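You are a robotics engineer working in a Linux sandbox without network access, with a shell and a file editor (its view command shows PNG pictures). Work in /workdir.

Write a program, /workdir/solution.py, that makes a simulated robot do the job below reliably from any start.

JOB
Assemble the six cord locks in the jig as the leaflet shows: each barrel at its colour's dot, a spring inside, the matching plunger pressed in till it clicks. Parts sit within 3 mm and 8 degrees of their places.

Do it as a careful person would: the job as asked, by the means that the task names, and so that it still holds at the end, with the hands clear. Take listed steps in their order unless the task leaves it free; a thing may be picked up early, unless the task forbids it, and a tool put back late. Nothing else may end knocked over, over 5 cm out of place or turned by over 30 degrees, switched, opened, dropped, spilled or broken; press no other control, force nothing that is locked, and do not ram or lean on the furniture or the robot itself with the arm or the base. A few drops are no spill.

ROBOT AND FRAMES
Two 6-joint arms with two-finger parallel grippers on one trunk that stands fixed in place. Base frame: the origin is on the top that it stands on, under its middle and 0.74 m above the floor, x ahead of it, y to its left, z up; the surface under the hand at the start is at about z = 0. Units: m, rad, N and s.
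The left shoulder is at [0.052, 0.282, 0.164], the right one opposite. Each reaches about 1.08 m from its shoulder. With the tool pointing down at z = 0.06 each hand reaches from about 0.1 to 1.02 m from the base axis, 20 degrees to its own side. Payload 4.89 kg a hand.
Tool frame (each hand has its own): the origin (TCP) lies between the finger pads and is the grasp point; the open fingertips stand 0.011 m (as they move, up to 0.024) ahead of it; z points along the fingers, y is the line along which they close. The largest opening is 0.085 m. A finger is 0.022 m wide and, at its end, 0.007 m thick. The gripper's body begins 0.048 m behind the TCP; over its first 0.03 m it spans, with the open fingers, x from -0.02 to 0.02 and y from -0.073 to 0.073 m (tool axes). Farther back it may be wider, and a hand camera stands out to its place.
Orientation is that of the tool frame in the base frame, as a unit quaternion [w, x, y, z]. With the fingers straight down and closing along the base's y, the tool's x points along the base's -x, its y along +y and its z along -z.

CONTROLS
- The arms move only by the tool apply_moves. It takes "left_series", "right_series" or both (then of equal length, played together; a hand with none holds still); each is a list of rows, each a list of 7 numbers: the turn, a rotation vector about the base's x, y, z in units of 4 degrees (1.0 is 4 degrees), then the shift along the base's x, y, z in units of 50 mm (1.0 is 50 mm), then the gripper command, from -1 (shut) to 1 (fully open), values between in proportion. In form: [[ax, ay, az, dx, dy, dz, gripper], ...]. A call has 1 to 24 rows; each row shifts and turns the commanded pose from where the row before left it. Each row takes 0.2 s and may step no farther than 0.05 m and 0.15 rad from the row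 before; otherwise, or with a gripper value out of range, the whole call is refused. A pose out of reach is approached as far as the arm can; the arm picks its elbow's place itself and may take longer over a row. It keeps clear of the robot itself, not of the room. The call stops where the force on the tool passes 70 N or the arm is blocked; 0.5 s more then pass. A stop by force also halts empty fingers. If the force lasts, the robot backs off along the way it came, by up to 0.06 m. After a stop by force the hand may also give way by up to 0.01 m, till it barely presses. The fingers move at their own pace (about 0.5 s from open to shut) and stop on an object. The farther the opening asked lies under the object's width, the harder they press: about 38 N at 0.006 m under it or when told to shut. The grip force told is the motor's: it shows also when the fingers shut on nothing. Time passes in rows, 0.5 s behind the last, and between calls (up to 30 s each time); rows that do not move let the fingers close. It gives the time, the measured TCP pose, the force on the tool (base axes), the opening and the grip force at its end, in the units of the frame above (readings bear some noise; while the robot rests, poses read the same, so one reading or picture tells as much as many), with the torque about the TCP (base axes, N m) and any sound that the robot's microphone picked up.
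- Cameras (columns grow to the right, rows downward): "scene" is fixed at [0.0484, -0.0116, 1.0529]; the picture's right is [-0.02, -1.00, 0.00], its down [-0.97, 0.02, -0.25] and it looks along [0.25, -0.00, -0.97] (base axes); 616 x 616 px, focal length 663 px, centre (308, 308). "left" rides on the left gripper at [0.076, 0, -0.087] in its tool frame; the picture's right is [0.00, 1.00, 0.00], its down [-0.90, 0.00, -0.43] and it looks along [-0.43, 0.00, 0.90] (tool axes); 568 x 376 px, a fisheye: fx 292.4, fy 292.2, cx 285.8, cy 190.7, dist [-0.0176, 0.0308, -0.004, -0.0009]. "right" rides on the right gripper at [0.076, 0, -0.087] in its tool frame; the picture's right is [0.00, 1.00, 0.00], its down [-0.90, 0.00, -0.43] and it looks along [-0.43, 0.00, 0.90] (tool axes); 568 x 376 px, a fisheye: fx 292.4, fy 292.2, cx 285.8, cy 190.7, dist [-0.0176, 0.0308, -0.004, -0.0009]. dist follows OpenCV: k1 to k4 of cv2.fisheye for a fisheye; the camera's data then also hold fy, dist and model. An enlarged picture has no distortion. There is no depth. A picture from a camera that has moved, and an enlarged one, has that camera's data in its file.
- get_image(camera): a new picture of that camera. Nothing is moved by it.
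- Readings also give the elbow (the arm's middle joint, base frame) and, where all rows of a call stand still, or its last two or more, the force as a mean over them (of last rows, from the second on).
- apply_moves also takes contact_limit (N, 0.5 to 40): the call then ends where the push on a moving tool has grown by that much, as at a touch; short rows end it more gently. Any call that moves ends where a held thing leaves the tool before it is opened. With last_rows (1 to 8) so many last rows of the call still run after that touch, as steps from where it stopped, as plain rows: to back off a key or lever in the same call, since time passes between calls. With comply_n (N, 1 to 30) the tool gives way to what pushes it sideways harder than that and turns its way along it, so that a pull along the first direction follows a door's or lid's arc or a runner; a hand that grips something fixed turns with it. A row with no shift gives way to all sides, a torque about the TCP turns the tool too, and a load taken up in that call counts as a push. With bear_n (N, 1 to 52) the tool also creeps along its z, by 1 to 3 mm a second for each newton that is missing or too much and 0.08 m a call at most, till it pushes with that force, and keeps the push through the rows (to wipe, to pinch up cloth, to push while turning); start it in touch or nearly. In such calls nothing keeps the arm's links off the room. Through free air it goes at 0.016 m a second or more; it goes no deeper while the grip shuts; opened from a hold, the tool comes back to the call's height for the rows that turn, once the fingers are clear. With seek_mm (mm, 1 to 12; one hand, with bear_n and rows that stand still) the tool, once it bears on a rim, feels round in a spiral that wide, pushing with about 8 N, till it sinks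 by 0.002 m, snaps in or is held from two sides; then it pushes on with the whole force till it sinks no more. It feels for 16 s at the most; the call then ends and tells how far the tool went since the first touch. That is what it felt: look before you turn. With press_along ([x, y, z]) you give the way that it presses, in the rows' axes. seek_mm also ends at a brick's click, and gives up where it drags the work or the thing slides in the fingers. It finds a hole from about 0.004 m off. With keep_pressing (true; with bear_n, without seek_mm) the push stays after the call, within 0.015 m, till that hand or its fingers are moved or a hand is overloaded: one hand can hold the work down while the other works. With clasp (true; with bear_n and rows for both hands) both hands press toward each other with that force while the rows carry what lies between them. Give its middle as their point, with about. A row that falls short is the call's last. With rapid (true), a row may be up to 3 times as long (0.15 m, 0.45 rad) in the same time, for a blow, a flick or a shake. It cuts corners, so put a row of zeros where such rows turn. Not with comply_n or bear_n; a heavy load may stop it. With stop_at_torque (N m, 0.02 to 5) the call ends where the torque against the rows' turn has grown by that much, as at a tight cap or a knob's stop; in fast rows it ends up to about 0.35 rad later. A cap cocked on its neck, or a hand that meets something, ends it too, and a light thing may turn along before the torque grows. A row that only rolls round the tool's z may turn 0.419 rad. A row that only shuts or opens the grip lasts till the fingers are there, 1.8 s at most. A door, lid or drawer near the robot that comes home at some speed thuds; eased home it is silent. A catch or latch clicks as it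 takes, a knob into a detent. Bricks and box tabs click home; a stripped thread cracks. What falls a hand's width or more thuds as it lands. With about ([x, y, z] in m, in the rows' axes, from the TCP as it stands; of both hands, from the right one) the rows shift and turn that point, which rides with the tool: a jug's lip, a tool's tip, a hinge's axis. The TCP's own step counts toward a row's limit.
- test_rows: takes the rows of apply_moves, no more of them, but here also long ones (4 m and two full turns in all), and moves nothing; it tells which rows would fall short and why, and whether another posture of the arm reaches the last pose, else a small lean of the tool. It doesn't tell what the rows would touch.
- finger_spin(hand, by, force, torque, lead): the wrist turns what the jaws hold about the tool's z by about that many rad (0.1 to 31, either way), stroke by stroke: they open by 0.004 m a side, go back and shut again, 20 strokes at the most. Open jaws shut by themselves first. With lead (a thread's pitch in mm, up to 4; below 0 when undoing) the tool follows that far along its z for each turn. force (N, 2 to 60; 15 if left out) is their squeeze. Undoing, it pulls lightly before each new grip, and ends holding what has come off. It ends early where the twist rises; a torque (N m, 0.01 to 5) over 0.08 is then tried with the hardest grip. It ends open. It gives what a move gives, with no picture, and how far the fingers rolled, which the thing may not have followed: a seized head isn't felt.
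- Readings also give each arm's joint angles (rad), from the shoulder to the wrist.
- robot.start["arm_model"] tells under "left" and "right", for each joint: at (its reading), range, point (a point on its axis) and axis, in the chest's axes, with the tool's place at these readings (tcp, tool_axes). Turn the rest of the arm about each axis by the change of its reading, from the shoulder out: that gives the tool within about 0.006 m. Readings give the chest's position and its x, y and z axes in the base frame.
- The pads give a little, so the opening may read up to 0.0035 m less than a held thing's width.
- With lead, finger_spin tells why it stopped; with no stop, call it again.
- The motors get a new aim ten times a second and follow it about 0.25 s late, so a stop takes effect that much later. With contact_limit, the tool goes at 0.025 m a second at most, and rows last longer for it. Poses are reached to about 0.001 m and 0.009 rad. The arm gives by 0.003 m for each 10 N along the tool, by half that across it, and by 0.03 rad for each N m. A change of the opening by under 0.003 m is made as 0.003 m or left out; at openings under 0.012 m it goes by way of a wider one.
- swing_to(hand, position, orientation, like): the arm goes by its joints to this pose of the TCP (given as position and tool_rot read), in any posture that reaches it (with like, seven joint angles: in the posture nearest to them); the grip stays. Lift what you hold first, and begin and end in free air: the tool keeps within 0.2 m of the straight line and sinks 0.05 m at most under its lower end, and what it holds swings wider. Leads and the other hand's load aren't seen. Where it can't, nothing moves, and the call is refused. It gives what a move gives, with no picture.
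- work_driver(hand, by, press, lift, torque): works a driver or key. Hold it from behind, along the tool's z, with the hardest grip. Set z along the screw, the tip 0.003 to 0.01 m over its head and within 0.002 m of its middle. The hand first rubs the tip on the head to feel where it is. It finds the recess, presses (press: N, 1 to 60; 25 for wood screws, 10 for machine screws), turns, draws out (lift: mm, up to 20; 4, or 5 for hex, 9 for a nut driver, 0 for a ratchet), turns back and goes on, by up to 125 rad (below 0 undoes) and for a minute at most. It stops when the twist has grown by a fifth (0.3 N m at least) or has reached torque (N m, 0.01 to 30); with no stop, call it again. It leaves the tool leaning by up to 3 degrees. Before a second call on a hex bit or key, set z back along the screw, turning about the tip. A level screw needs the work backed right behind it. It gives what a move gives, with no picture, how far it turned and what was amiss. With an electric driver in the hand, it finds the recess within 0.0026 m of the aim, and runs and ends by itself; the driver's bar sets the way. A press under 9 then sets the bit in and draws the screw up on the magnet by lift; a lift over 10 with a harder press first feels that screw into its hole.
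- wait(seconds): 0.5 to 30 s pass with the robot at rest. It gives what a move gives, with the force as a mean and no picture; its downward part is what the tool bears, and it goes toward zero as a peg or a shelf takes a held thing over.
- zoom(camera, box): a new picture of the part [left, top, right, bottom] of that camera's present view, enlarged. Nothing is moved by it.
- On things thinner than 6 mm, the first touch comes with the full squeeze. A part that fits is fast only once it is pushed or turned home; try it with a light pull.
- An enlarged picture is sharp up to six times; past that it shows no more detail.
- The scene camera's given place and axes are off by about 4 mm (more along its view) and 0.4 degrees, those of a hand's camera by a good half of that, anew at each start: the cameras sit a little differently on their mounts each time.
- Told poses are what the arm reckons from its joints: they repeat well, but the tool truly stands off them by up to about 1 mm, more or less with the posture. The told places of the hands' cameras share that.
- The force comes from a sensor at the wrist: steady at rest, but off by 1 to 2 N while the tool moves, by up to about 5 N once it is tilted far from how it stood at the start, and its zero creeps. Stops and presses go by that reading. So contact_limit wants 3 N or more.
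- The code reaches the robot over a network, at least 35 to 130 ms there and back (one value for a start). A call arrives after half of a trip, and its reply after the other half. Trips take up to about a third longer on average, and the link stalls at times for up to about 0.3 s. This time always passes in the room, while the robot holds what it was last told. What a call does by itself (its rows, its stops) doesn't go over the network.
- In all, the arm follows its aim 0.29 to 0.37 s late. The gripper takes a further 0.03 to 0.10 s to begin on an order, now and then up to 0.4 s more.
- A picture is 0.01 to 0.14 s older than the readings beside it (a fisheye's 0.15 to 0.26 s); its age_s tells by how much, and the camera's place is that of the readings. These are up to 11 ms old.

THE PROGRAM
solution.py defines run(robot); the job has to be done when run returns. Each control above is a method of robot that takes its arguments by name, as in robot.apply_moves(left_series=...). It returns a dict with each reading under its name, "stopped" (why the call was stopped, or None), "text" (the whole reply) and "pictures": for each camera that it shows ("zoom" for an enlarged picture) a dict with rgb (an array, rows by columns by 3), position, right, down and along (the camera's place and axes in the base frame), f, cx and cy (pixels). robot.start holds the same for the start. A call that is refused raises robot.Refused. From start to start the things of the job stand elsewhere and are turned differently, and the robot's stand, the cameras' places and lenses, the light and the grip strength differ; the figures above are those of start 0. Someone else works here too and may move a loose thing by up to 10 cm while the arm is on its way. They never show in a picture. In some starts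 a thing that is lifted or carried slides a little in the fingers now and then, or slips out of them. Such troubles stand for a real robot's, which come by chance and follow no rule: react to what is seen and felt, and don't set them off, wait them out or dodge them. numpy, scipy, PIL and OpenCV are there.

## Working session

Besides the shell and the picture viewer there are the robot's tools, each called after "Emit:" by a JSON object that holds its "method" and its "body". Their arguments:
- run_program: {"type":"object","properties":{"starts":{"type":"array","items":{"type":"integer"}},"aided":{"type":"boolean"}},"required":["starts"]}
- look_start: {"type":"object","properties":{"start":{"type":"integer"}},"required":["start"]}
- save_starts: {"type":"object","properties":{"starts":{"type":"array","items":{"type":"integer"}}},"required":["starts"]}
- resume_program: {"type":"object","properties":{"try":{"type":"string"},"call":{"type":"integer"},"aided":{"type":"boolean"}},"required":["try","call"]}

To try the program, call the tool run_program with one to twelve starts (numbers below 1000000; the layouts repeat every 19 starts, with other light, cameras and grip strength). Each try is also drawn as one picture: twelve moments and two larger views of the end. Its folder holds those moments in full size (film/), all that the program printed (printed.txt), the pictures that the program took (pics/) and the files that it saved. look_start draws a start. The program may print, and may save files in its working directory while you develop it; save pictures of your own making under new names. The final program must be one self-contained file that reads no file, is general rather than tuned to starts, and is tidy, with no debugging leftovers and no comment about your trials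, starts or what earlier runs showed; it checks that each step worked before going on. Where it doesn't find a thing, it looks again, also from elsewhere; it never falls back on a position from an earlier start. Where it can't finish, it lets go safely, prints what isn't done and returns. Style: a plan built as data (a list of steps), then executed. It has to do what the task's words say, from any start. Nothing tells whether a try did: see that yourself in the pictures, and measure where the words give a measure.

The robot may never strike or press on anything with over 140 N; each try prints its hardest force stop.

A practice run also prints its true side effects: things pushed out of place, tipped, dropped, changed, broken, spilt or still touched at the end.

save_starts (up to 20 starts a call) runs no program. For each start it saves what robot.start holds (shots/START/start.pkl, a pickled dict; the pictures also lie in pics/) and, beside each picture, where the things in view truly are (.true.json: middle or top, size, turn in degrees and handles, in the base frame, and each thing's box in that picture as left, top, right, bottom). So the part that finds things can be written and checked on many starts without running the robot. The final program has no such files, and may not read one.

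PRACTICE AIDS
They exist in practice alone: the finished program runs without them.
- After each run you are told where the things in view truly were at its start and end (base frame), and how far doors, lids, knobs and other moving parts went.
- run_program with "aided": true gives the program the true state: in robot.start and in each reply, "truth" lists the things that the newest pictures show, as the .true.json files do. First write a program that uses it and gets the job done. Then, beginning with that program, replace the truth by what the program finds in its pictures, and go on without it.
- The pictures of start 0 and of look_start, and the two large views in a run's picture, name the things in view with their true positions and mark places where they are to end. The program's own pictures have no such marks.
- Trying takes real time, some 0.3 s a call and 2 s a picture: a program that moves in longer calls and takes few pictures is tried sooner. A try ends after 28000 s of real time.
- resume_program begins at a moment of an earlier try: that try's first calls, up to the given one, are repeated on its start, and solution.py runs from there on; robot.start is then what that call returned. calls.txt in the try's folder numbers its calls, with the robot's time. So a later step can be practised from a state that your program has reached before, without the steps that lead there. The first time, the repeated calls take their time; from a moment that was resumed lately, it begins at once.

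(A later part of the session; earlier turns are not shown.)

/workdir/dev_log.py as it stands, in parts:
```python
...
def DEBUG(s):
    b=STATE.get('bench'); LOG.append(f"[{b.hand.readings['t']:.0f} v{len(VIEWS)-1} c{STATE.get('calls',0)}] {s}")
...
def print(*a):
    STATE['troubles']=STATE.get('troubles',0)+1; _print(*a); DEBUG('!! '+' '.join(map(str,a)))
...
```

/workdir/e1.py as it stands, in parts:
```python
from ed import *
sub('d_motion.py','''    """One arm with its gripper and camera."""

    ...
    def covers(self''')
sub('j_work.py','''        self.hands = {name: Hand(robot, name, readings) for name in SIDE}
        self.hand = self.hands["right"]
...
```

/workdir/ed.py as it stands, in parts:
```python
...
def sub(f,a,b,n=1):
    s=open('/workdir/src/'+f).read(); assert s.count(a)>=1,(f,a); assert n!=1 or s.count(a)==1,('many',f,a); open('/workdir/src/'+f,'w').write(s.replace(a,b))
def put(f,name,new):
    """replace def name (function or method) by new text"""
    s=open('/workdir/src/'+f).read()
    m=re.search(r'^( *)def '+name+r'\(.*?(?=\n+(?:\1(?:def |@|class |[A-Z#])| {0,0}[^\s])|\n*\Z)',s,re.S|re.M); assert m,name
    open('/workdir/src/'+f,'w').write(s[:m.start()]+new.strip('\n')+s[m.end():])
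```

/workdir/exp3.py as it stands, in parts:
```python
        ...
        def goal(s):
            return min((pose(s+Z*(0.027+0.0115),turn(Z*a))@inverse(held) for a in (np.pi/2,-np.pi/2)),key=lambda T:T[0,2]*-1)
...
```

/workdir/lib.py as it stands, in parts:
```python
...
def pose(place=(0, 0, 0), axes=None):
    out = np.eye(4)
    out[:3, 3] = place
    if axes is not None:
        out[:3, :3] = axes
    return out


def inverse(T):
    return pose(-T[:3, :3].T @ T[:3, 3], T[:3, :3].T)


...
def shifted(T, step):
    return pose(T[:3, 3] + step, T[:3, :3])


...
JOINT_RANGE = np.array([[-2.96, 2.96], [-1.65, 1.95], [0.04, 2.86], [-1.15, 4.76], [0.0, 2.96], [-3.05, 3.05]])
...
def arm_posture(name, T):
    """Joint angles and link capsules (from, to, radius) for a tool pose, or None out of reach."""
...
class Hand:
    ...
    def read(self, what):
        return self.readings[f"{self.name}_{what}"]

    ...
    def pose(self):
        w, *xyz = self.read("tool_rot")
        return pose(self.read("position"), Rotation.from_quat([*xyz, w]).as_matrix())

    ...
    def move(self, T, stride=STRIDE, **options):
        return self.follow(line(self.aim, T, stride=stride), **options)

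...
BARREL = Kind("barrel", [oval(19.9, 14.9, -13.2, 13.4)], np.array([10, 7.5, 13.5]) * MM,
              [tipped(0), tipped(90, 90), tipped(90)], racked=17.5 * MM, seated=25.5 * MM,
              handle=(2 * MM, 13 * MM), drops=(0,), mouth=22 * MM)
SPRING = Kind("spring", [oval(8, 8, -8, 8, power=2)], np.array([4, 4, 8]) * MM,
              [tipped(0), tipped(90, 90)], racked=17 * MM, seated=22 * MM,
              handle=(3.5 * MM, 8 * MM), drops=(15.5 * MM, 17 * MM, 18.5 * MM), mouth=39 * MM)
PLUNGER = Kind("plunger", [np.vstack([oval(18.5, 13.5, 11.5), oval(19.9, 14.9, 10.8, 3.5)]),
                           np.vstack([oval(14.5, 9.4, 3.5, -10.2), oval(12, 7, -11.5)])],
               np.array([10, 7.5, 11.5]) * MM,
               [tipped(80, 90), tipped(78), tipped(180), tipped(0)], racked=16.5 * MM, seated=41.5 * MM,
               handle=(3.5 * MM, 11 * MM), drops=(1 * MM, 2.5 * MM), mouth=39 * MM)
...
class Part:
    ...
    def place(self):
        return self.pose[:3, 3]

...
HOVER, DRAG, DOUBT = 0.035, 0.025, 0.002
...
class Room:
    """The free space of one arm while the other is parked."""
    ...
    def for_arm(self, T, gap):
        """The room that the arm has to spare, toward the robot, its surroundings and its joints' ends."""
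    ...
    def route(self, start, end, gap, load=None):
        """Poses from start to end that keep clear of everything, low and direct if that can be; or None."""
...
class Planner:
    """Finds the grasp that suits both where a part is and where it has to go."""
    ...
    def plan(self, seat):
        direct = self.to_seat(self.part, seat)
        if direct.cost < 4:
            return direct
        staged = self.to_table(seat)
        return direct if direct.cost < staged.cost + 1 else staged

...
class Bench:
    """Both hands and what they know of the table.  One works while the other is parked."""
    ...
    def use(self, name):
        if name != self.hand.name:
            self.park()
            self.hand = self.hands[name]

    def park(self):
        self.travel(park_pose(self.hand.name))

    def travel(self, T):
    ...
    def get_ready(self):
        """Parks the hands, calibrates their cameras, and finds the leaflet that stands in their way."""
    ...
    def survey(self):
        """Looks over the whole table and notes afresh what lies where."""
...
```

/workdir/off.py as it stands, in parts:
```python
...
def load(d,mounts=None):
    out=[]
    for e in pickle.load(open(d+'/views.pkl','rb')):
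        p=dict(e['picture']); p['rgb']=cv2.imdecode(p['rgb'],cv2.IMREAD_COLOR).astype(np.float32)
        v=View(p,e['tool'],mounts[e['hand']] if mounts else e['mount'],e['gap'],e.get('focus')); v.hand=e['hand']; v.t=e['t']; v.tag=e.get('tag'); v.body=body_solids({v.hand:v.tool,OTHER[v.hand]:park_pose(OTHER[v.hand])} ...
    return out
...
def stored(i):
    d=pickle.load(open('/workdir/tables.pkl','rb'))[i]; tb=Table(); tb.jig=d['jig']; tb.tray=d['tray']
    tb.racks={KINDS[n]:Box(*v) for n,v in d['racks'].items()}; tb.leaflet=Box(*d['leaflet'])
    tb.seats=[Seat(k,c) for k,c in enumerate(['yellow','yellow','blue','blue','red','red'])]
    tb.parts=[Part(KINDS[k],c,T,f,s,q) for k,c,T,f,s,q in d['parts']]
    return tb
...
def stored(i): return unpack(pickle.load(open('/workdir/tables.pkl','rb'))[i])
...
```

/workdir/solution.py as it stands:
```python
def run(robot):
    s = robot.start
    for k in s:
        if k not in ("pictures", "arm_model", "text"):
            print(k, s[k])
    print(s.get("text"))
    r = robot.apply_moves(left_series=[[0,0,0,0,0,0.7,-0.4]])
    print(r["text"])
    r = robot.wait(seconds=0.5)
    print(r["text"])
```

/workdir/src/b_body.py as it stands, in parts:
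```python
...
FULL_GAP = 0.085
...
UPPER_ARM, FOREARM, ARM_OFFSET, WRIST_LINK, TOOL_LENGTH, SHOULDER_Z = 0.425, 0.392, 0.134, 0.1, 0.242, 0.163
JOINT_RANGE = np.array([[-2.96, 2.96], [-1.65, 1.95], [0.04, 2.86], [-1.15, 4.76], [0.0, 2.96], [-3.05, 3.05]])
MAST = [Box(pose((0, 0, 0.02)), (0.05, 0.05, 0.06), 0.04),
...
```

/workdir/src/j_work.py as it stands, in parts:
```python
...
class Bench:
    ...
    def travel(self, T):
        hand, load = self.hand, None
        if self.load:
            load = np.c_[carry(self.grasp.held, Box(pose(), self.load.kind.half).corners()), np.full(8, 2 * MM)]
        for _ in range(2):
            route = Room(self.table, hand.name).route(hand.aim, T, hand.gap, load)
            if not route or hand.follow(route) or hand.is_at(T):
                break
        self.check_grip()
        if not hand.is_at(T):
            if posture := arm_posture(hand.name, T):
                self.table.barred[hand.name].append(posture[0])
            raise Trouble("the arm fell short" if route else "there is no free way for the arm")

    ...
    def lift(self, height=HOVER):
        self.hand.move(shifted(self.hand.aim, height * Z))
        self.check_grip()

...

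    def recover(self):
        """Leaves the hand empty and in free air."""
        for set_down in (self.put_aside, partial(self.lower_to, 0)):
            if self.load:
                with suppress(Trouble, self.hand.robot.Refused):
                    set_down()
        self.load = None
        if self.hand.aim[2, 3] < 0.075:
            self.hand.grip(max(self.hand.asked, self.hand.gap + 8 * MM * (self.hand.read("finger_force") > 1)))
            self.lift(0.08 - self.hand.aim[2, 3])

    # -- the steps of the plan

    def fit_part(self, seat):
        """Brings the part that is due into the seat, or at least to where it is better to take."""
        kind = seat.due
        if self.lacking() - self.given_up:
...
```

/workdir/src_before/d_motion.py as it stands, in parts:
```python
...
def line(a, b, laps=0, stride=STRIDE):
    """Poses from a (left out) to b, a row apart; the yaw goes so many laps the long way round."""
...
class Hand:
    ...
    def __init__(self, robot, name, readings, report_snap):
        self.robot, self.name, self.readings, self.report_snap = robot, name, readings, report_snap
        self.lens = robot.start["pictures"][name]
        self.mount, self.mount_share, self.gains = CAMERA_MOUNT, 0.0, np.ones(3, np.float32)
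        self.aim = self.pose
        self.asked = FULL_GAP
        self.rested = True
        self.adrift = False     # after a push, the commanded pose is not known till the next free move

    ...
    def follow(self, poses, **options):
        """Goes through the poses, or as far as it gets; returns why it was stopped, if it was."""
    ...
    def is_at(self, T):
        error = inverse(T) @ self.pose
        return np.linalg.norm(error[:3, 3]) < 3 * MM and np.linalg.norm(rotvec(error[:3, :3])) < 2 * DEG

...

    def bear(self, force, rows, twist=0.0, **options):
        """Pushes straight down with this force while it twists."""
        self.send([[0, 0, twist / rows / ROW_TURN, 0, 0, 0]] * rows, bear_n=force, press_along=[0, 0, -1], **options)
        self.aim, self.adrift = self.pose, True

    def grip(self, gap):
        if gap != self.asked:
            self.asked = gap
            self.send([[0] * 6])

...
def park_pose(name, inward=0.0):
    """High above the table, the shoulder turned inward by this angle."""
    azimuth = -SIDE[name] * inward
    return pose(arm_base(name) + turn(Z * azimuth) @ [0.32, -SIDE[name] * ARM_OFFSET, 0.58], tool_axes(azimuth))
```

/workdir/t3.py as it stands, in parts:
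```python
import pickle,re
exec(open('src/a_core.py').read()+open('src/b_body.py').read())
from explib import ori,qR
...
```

```bash
cd /workdir && cat t_plan.py ed.py build.sh final.sh dev_log.py t_static.py; nproc
```

```text
exec(open('off.py').read())
def desc(T):
    y,t=split_yaw(T[:3,:3]); return f"{wrap(y)/DEG:.0f}/{t[1]/DEG:.0f}"
def simulate(i,verbose=False):
    tb=stored(i); busy='left'; at={n:park_pose(n) for n in SIDE}; out=[]; worst=0
    for kind in (BARREL,SPRING,PLUNGER):
        for seat in tb.seats:
            c=[p for p in tb.parts if p.kind is kind and p.colour in (seat.colour,'steel')]
            if not c: out.append('missing'); seat.holds+=(kind,); continue
            part=c[0]
            for n in range(3):
                t0=time.time(); g=Planner(tb,part,busy,[]).plan(seat); dt=time.time()-t0
                if g.cost==np.inf: out.append(f'NONE {part} {part.place*1000}'); break
                if g.hand!=busy:
                    if Room(tb,busy).route(at[busy],park_pose(busy),0.03) is None: out.append('NOPARK')
                    at[busy]=park_pose(busy); busy=g.hand
                R=Room(tb,busy,part); end=g.goal@inverse(g.held); t0=time.time()
                r1=R.route(at[busy],shifted(g.tool,HOVER*Z),g.opening); load=carry_balls(g.held,balls_along(-Z*0.004,Z*0.004,0.01,0.01))
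                r2=R.route(shifted(g.tool,HOVER*Z),shifted(end,0.025*Z),g.width,load); dr=time.time()-t0
                at[busy]=shifted(end,HOVER*Z)
                s=f"{kind.name[0]}{seat.index}{g.hand[0].upper()} c{g.cost:.1f} {desc(g.tool)}>{desc(end)} o{(g.opening-g.width)*1000:.0f} h{(g.held@np.r_[0,0,np.mean(kind.handle),1])[0]*1000:.0f},{(tip(g.width)-(g.held@np.r_[0,0,np.mean(kind.handle),1])[2])*1000:.1f} {'' if g.direct else 'STAGE'+str((g.goal[:2,3]*1000).round())} r{len(r1) if r1 else 'NO'},{len(r2) if r2 else 'NO'} t{dt:.1f},{dr:.1f}"
                if verbose or not g.direct or g.cost>4 or not r1 or not r2 or dt+dr>3: out.append(s+f' @{(part.place[:2]*1000).round()}')
                if g.direct: break
                part.pose=g.goal
            tb.parts.remove(part); seat.holds+=(kind,)
    return out
if __name__=='__main__':
    v='-v' in sys.argv
    for i in [int(a) for a in sys.argv[1:] if a!='-v'] or range(19):
        print(i,*simulate(i,v),sep='\n   ',flush=True)
import re
def sub(f,a,b,n=1):
    s=open('/workdir/src/'+f).read(); assert s.count(a)>=1,(f,a); assert n!=1 or s.count(a)==1,('many',f,a); open('/workdir/src/'+f,'w').write(s.replace(a,b))
def put(f,name,new):
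    """replace def name (function or method) by new text"""
    s=open('/workdir/src/'+f).read()
    m=re.search(r'^( *)def '+name+r'\(.*?(?=\n+(?:\1(?:def |@|class |[A-Z#])| {0,0}[^\s])|\n*\Z)',s,re.S|re.M); assert m,name
    open('/workdir/src/'+f,'w').write(s[:m.start()]+new.strip('\n')+s[m.end():])
#!/bin/bash
# build.sh [extra files...]: solution.py = modules + extras
cat src/[a-z]_*.py "$@" > solution.py
cat src/[a-z]_*.py > lib.py
#!/bin/bash
# final.sh: solution.py = modules without the development log lines
cat src/[a-z]_*.py | grep -v 'DEBUG(' > solution.py


import pickle,sys,time,traceback
np.set_printoptions(precision=1,suppress=True,linewidth=200)
MAXCALLS=1300; MAXTROUBLES=14; VIEWS=[]; LOG=[]; STATE={}
def DEBUG(s):
    b=STATE.get('bench'); LOG.append(f"[{b.hand.readings['t']:.0f} v{len(VIEWS)-1} c{STATE.get('calls',0)}] {s}")
def DESC(T):
    y,t=split_yaw(T[:3,:3]); return f"{wrap(y)/DEG:.0f}/{t[1]/DEG:.0f}"
_print=print
def print(*a):
    STATE['troubles']=STATE.get('troubles',0)+1; _print(*a); DEBUG('!! '+' '.join(map(str,a)))
_init=Bench.__init__
class _Robot:
    def __init__(s,r): s.r=r; s.start=r.start; s.Refused=r.Refused
    def __getattr__(s,n):
        def f(**k):
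            STATE['calls']=STATE.get('calls',0)+1
            if STATE['calls']>MAXCALLS or STATE.get('troubles',0)>MAXTROUBLES: raise RuntimeError('dev guard')
            r=getattr(s.r,n)(**k); STATE['text']=r.get('text') if n=='apply_moves' else STATE.get('text'); STATE['truth']=r.get('truth') if r.get('pictures') else STATE.get('truth')
            if r.get('heard') or (r.get('stopped') and 'as much as was asked' not in r['stopped']): DEBUG(f">> {n} heard={r.get('heard')} stopped={(r.get('stopped') or '').split(';')[0][-90:]}")
            return r
        return f
def _new(self,robot): _init(self,_Robot(robot)); STATE['bench']=self
Bench.__init__=_new
def pack(tb):
    return dict(jig=tb.jig,tray=tb.tray,racks={k.name:(b.frame,b.half) for k,b in tb.racks.items()},leaflet=(tb.leaflet.frame,tb.leaflet.half) if tb.leaflet else None,
      parts=[(p.kind.name,p.colour,p.pose,p.floor,p.sure,p.quality) for p in tb.parts],seats=[(s.colour,[k.name for k in s.holds]) for s in tb.seats])
_look=Hand.look
def _logged(self,points=None):
    v=_look(self,points); b=STATE['bench']; f=sys._getframe(1); names=[]
    while f: names.append(f.f_code.co_name); f=f.f_back
    tag=[n for n in names if n not in('look','look_at','tile')][0]
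    g=b.grasp
    VIEWS.append(dict(hand=self.name,picture={k:(x if k!='rgb' else cv2.imencode('.png',np.clip(x+.5,0,255).astype(np.uint8))[1]) for k,x in v.picture.items()},tool=v.tool,mount=v.mount,gap=v.gap,focus=v.focus,tag=tag,t=self.readings['t'],table=pack(b.table),truth=STATE.get('truth'),
       load=(b.load.kind.name,b.load.colour,g.held,g.goal) if b.load else None))
    T=STATE.get('truth') or []
    if T and b.load:
        P=v.tool@g.held; t=min(T,key=lambda t:np.linalg.norm(t['centre']-P[:3,3]))
        DEBUG(f"TRUE held {t['name']} {(t['centre']-P[:3,3])*1000} tilt {t.get('tilt')} yaw {t.get('yaw')}")
    elif T and tag in('look_into',):
        DEBUG('TRUE '+'; '.join(f"{t['name']} {np.round(np.array(t['centre'])*1000).astype(int)} y{t.get('yaw')} t{t.get('tilt')}" for t in T if apart(t['centre'],v.focus)<0.012))
    return v
Hand.look=_logged
_run=run
def run(robot):
    t0=time.time()
    try: _run(robot)
    except Exception: LOG.append(traceback.format_exc()); _print(traceback.format_exc()[-900:])
    LOG.append(f'real {time.time()-t0:.0f} cpu {time.process_time():.0f}')
    pickle.dump(VIEWS,open('views.pkl','wb')); open('log.txt','w').write('\n'.join(LOG)+'\n')
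_vinit=View.__init__
def _vnew(self,picture,*a,**k): _vinit(self,picture,*a,**k); self.picture=picture
View.__init__=_vnew
import ast,builtins,re,collections,symtable
src=open('solution.py').read(); tree=ast.parse(src)
words=collections.Counter(re.findall(r'[A-Za-z_]\w*',src))
top=set()
for n in tree.body:
    if isinstance(n,(ast.FunctionDef,ast.ClassDef)): top.add(n.name)
    elif isinstance(n,(ast.Import,ast.ImportFrom)): top|={(a.asname or a.name) for a in n.names}
    elif isinstance(n,ast.Assign): top|={x.id for t in n.targets for x in ast.walk(t) if isinstance(x,ast.Name)}
print('unused top',[n for n in top if words[n]<2])
print('unused methods',[n.name for n in ast.walk(tree) if isinstance(n,ast.FunctionDef) and words[n.name]<2])
def walk(t):
    for s in t.get_symbols():
        if s.is_global() and s.is_referenced() and s.get_name() not in top and not hasattr(builtins,s.get_name()): print('undefined',t.get_name(),s.get_name())
    for c in t.get_children(): walk(c)
walk(symtable.symtable(src,'s','exec'))
for f in ast.walk(tree):
    if isinstance(f,ast.FunctionDef):
        st={x.id for x in ast.walk(f) if isinstance(x,ast.Name) and isinstance(x.ctx,ast.Store)}|{a.arg for a in f.args.args}
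        ld={x.id for x in ast.walk(f) if isinstance(x,ast.Name) and isinstance(x.ctx,ast.Load)}
        if st-ld-{'_','self'}: print('unused local',f.name,st-ld-{'_','self'})
at=collections.Counter((x.attr,type(x.ctx).__name__) for x in ast.walk(tree) if isinstance(x,ast.Attribute))
print('attrs never read',[a for a,c in at if c=='Store' and (a,'Load') not in at])
print(max(map(len,src.split('\n'))), 'DEBUG' in src, 'open(' in src, 'truth' in src)
2
```

```bash
cd /workdir && cp -r src src_v1 && cat > t33.py <<'E'
exec(open('off.py').read())
lo=float(sys.argv[1]); JOINT_RANGE[2,0]=lo
for i in range(19):
    tb=stored(i); busy='left'; out=[]; tot=0
    for kind in (BARREL,SPRING,PLUNGER):
        for seat in tb.seats:
            c=[p for p in tb.parts if p.kind is kind and p.colour in (seat.colour,'steel')]
            if not c: seat.holds+=(kind,); continue
            part=c[0]
            for n in range(3):
                g=Planner(tb,part,busy,[]).plan(seat)
                if g.cost==np.inf: out.append(f'NONE {part} {(part.place[:2]*1000).round()}'); break
                busy=g.hand; tot+=g.cost
                e=min(arm_posture(busy,T)[0][2] for T in (g.tool,g.goal@inverse(g.held),shifted(g.tool,HOVER*Z)))
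                if e<0.7 or g.cost>6: out.append(f'{kind.name[0]}{seat.index}{busy[0].upper()} e{e:.2f} c{g.cost:.1f}{"" if g.direct else "S"}')
                if g.direct: break
                part.pose=g.goal
            tb.parts.remove(part); seat.holds+=(kind,)
    print(i,f'{tot:.1f}',*out,sep=' | ',flush=True)
E
(python3 t33.py 0.04 > v/e04.txt &  python3 t33.py 0.25 > v/e25.txt; wait); cat v/e04.txt; echo; cat v/e25.txt
```

```text
0 | 18.2 | NONE yellow plunger [ 359. -198.]
1 | 22.5
2 | 30.6
3 | 27.7
4 | 25.1
5 | 22.5
6 | 26.4
7 | 35.4 | b0R e0.57 c2.1
8 | 29.8
9 | 37.4
10 | 25.8
11 | 33.7
12 | 36.8
13 | 24.2
14 | 42.2
15 | 24.9
16 | 25.7
17 | 27.4 | p4L e0.11 c2.8
18 | 38.3

0 | 18.2 | NONE yellow plunger [ 359. -198.]
1 | 22.5
2 | 30.6
3 | 27.7
4 | 25.1
5 | 22.5
6 | 26.4
7 | 35.4 | b0R e0.57 c2.1
8 | 29.8
9 | 37.4
10 | 25.8
11 | 33.7
12 | 36.8
13 | 24.2
14 | 42.2
15 | 24.9
16 | 25.7
17 | 27.5
18 | 38.3
```

```bash
cd /workdir && python3 - <<'E'
from ed import *
sub('b_body.py','[0.04, 2.86]','[0.3, 2.86]')
sub('d_motion.py','''        self.asked = FULL_GAP
''','''        self.trail = []         # the poses of its last route
        self.asked = FULL_GAP
''')
sub('d_motion.py','''    def bear(self, force, rows''','''    def retrace(self):
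        """Goes back along its last route."""
        nearest = np.argmin([np.linalg.norm(T - self.aim) for T in self.trail])
        self.follow(line(self.aim, self.trail[nearest]) + self.trail[:nearest][::-1])

    def bear(self, force, rows''')
sub('j_work.py','''            if not route or hand.follow(route) or hand.is_at(T):
                break
''','''            if not route:
                break
            hand.trail = [hand.aim, *route]
            if hand.follow(route) or hand.is_at(T):
                break
''')
put('j_work.py','recover','''
    def recover(self):
        """Leaves the hand empty, in free air, and where there is a way on."""
        hand = self.hand
        for set_down in (self.put_aside, partial(self.lower_to, 0)):
            if self.load:
                with suppress(Trouble, hand.robot.Refused):
                    set_down()
        self.load = None
        if hand.aim[2, 3] < 0.075:
            hand.grip(max(hand.asked, hand.gap + 8 * MM * (hand.read("finger_force") > 1)))
            self.lift(0.08 - hand.aim[2, 3])
        if hand.trail and Room(self.table, hand.name).route(hand.aim, park_pose(hand.name), hand.gap) is None:
            DEBUG('retrace')
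            hand.retrace()
''')
E
sed -n '/def recover/,/the steps of the plan/p' src/j_work.py; sed -n '/^class Table/,/def find_leaflet/p' src/g_table.py
```

```text
    def recover(self):
        """Leaves the hand empty, in free air, and where there is a way on."""
        hand = self.hand
        for set_down in (self.put_aside, partial(self.lower_to, 0)):
            if self.load:
                with suppress(Trouble, hand.robot.Refused):
                    set_down()
        self.load = None
        if hand.aim[2, 3] < 0.075:
            hand.grip(max(hand.asked, hand.gap + 8 * MM * (hand.read("finger_force") > 1)))
            self.lift(0.08 - hand.aim[2, 3])
        if hand.trail and Room(self.table, hand.name).route(hand.aim, park_pose(hand.name), hand.gap) is None:
            DEBUG('retrace')
            hand.retrace()

    # -- the steps of the plan
class Table:
    """All that is known of the things on the table."""

    def __init__(self):
        self.jig = self.leaflet = self.tray = None
        self.racks, self.parts = {}, []
        self.seats = [Seat(k) for k in range(SEAT_COUNT)]
        self.barred = {name: deque(maxlen=4) for name in SIDE}      # joint angles that an arm did not get to

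    def note_snap(self, place):
        for seat in self.seats:
            seat.clicked |= SPRING in seat.holds and apart(seat.frame(self.jig, PLUNGER)[:3, 3], place) < PITCH / 2

    def wanted(self):
        """The kind and colour of each part that is in no seat."""
        return [(kind, seat.colour_of(kind)) for seat, kind in product(self.seats, KINDS)
                if kind not in seat.holds and not seat.cocked]

    def covers(self, points):
        """Whether these points are over the table, clear of the mast's foot."""
        x, y = np.moveaxis(points, -1, 0)[:2]
        within = (x > TABLE_NEAR) & (x < self.jig[0, 3] + JIG_TO_WALL) & (abs(y - self.jig[1, 3]) < JIG_TO_SIDE)
        return within & (np.hypot(x, y) > 0.06)

    def bounds(self):
        """The wall behind the table, the ends of the room for work, and the leaflet."""
        wall = 0.62 if self.jig is None else self.jig[0, 3] + JIG_TO_WALL
        boxes = [Box(pose(place), np.ones(3)) for place in ((wall + 1, 0, 0), (0, 1.75, 0), (0, -1.75, 0))]
        return boxes + ([self.leaflet] if self.leaflet else [])

    def find_leaflet(self, views):
```

```bash
cd /workdir && python3 - <<'E'
import numpy as np
T=np.load('v/T207.npy')
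open('dev_stuck.py','w').write(f'''

def run(robot):
    b = Bench(robot); b.get_ready(); b.survey()
    T = np.array({T.tolist()})
    JOINT_RANGE[2, 0] = 0.04
    b.use("left"); b.hand.grip(0.027); b.travel(shifted(T, 0.005 * Z))
    JOINT_RANGE[2, 0] = 0.3
    b.hand.move(shifted(T, [0.003, -0.012, 0.005]))
    print("stuck at", b.hand.read("joint angles"), b.hand.pose[:3, 3] * 1000)
    try:
        b.park()
    except Trouble as e:
        print(e)
    b.recover()
    print("after", b.hand.read("joint angles"), b.hand.pose[:3, 3] * 1000)
    b.park()
    print("parked", b.hand.is_at(park_pose("left")))
''')
E
./build.sh dev_stuck.py dev_log.py
```

```text
(no output)
```

Emit:
{"method": "run_program", "body": {"starts": [207]}}

```text
start 207: the program ran to its end; ended at 55 s after 49 calls; force stops 0; side effects: none; picture: runs/046_start207/film.png
truly, at the start (base frame, m): red barrel middle [0.267, 0.322, 0.018], turned -82.0 degrees; red barrel middle [0.222, 0.367, 0.018], turned -104.0 degrees; blue barrel middle [0.222, 0.277, 0.018], turned -87.0 degrees; blue barrel middle [0.267, 0.367, 0.018], turned -70.0 degrees; small spring middle [0.201, 0.186, 0.008], turned 102.0 degrees; yellow barrel middle [0.222, 0.322, 0.018], turned -96.0 degrees; small spring middle [0.331, 0.032, 0.008], turned 39.0 degrees; yellow barrel middle [0.267, 0.277, 0.018], turned -79.0 degrees; red plunger middle [0.202, -0.321, 0.017], turned -63.0 degrees; red plunger middle [0.262, -0.341, 0.017], turned -63.0 degrees; blue plunger middle [0.183, -0.126, 0.007], turned 76.0 degrees; blue plunger middle [0.242, -0.301, 0.017], turned -63.0 degrees; yellow plunger middle [0.222, -0.361, 0.017], turned -63.0 degrees; yellow plunger middle [0.394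, -0.167, 0.007], turned 161.0 degrees; leaflet middle [0.512, 0.135, 0.133], turned -77.0 degrees; barrel tray middle [0.244, 0.322, 0.006], turned -90.0 degrees
truly, at the end (base frame, m): red barrel middle [0.267, 0.322, 0.018], turned -82.0 degrees; red barrel middle [0.222, 0.367, 0.018], turned -104.0 degrees; small spring middle [0.129, 0.159, 0.008], turned -42.0 degrees; blue barrel middle [0.222, 0.277, 0.018], turned -87.0 degrees; blue barrel middle [0.267, 0.367, 0.018], turned -70.0 degrees; yellow barrel middle [0.222, 0.322, 0.018], turned -96.0 degrees; small spring middle [0.331, 0.032, 0.008], turned 39.0 degrees; yellow barrel middle [0.267, 0.277, 0.018], turned -79.0 degrees; red plunger middle [0.202, -0.321, 0.017], turned -63.0 degrees; red plunger middle [0.262, -0.341, 0.017], turned -63.0 degrees; blue plunger middle [0.183, -0.126, 0.007], turned 76.0 degrees; blue plunger middle [0.242, -0.301, 0.017], turned -63.0 degrees; yellow plunger middle [0.222, -0.361, 0.017], turned -63.0 degrees; yellow plunger middle [0.394, -0.167, 0.007], turned 161.0 degrees; spring holder middle [0.195, 0.02, 0.007], turned -90.0 degrees; leaflet middle [0.512, 0.135, 0.133], turned -77.0 degrees
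Traceback (most recent call last):
  File "solution.py", line 2115, in run
    try: _run(robot)
         ~~~~^^^^^^^
  File "solution.py", line 2056, in run
    b.use("left"); b.hand.grip(0.027); b.travel(shifted(T, 0.005 * Z))
                                       ~~~~~~~~^^^^^^^^^^^^^^^^^^^^^^^
  File "solution.py", line 1566, in travel
    raise Trouble("the arm fell short" if route else "there is no free way for the arm")
<run_path>.Trouble: there is no free way for the arm
```

```bash
cd /workdir && sed -i 's/b.travel(shifted(T, 0.005 \* Z))/b.travel(shifted(T, [-0.001, 0.003, -0.002]))/; s/shifted(T, \[0.003, -0.012, 0.005\])/shifted(T, [0.003, -0.012, -0.005])/' dev_stuck.py && ./build.sh dev_stuck.py dev_log.py && python3 - <<'E'
exec(open('off.py').read())
T=shifted(np.load('v/T207.npy'),[-0.001,0.003,-0.002]); JOINT_RANGE[2,0]=0.04
tb=stored(17); R=Room(tb,'left'); print(arm_posture('left',T)[0],R.for_arm(T,.027), len(R.route(park_pose('left'),T,.027) or []))
E
```

```text
[1.159 1.256 0.225 0.881 1.447 0.177] 0.014236589589001876 24
```

Emit:
{"method": "run_program", "body": {"starts": [207]}}

```text
start 207: the program ran to its end; ended at 69 s after 56 calls; force stops 0; side effects: none; picture: runs/047_start207/film.png
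truly, at the start (base frame, m): red barrel middle [0.267, 0.322, 0.018], turned -82.0 degrees; red barrel middle [0.222, 0.367, 0.018], turned -104.0 degrees; blue barrel middle [0.222, 0.277, 0.018], turned -87.0 degrees; blue barrel middle [0.267, 0.367, 0.018], turned -70.0 degrees; small spring middle [0.201, 0.186, 0.008], turned 102.0 degrees; yellow barrel middle [0.222, 0.322, 0.018], turned -96.0 degrees; small spring middle [0.331, 0.032, 0.008], turned 39.0 degrees; yellow barrel middle [0.267, 0.277, 0.018], turned -79.0 degrees; red plunger middle [0.202, -0.321, 0.017], turned -63.0 degrees; red plunger middle [0.262, -0.341, 0.017], turned -63.0 degrees; blue plunger middle [0.183, -0.126, 0.007], turned 76.0 degrees; blue plunger middle [0.242, -0.301, 0.017], turned -63.0 degrees; yellow plunger middle [0.222, -0.361, 0.017], turned -63.0 degrees; yellow plunger middle [0.394, -0.167, 0.007], turned 161.0 degrees; leaflet middle [0.512, 0.135, 0.133], turned -77.0 degrees; barrel tray middle [0.244, 0.322, 0.006], turned -90.0 degrees
truly, at the end (base frame, m): red barrel middle [0.267, 0.322, 0.018], turned -82.0 degrees; red barrel middle [0.222, 0.367, 0.018], turned -104.0 degrees; small spring middle [0.129, 0.159, 0.008], turned -42.0 degrees; blue barrel middle [0.222, 0.277, 0.018], turned -87.0 degrees; blue barrel middle [0.267, 0.367, 0.018], turned -70.0 degrees; yellow barrel middle [0.222, 0.322, 0.018], turned -96.0 degrees; small spring middle [0.331, 0.032, 0.008], turned 39.0 degrees; yellow barrel middle [0.267, 0.277, 0.018], turned -79.0 degrees; red plunger middle [0.202, -0.321, 0.017], turned -63.0 degrees; red plunger middle [0.262, -0.341, 0.017], turned -63.0 degrees; blue plunger middle [0.183, -0.126, 0.007], turned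 76.0 degrees; blue plunger middle [0.242, -0.301, 0.017], turned -63.0 degrees; yellow plunger middle [0.222, -0.361, 0.017], turned -63.0 degrees; yellow plunger middle [0.394, -0.167, 0.007], turned 161.0 degrees
stuck at [1.161, 1.344, 0.0, 0.051, 0.799, 1.449, 0.182] [ 208.4 -331.4   73.3]
there is no free way for the arm
after [0.625, 0.089, 0.0, 1.906, 1.808, 1.431, 0.616] [326.   21.2 172.3]
parked True
```

```bash
cd /workdir && ./final.sh && python3 t_static.py && cp solution.py final_v2.py && md5sum solution.py && wc -l solution.py
```

```text
unused top []
unused methods ['__str__']
undefined top k
undefined top x
undefined top y
undefined top z
attrs never read []
120 False False False
e9643e2d2512161dc69e46a7c542489e  solution.py
2025 solution.py
```

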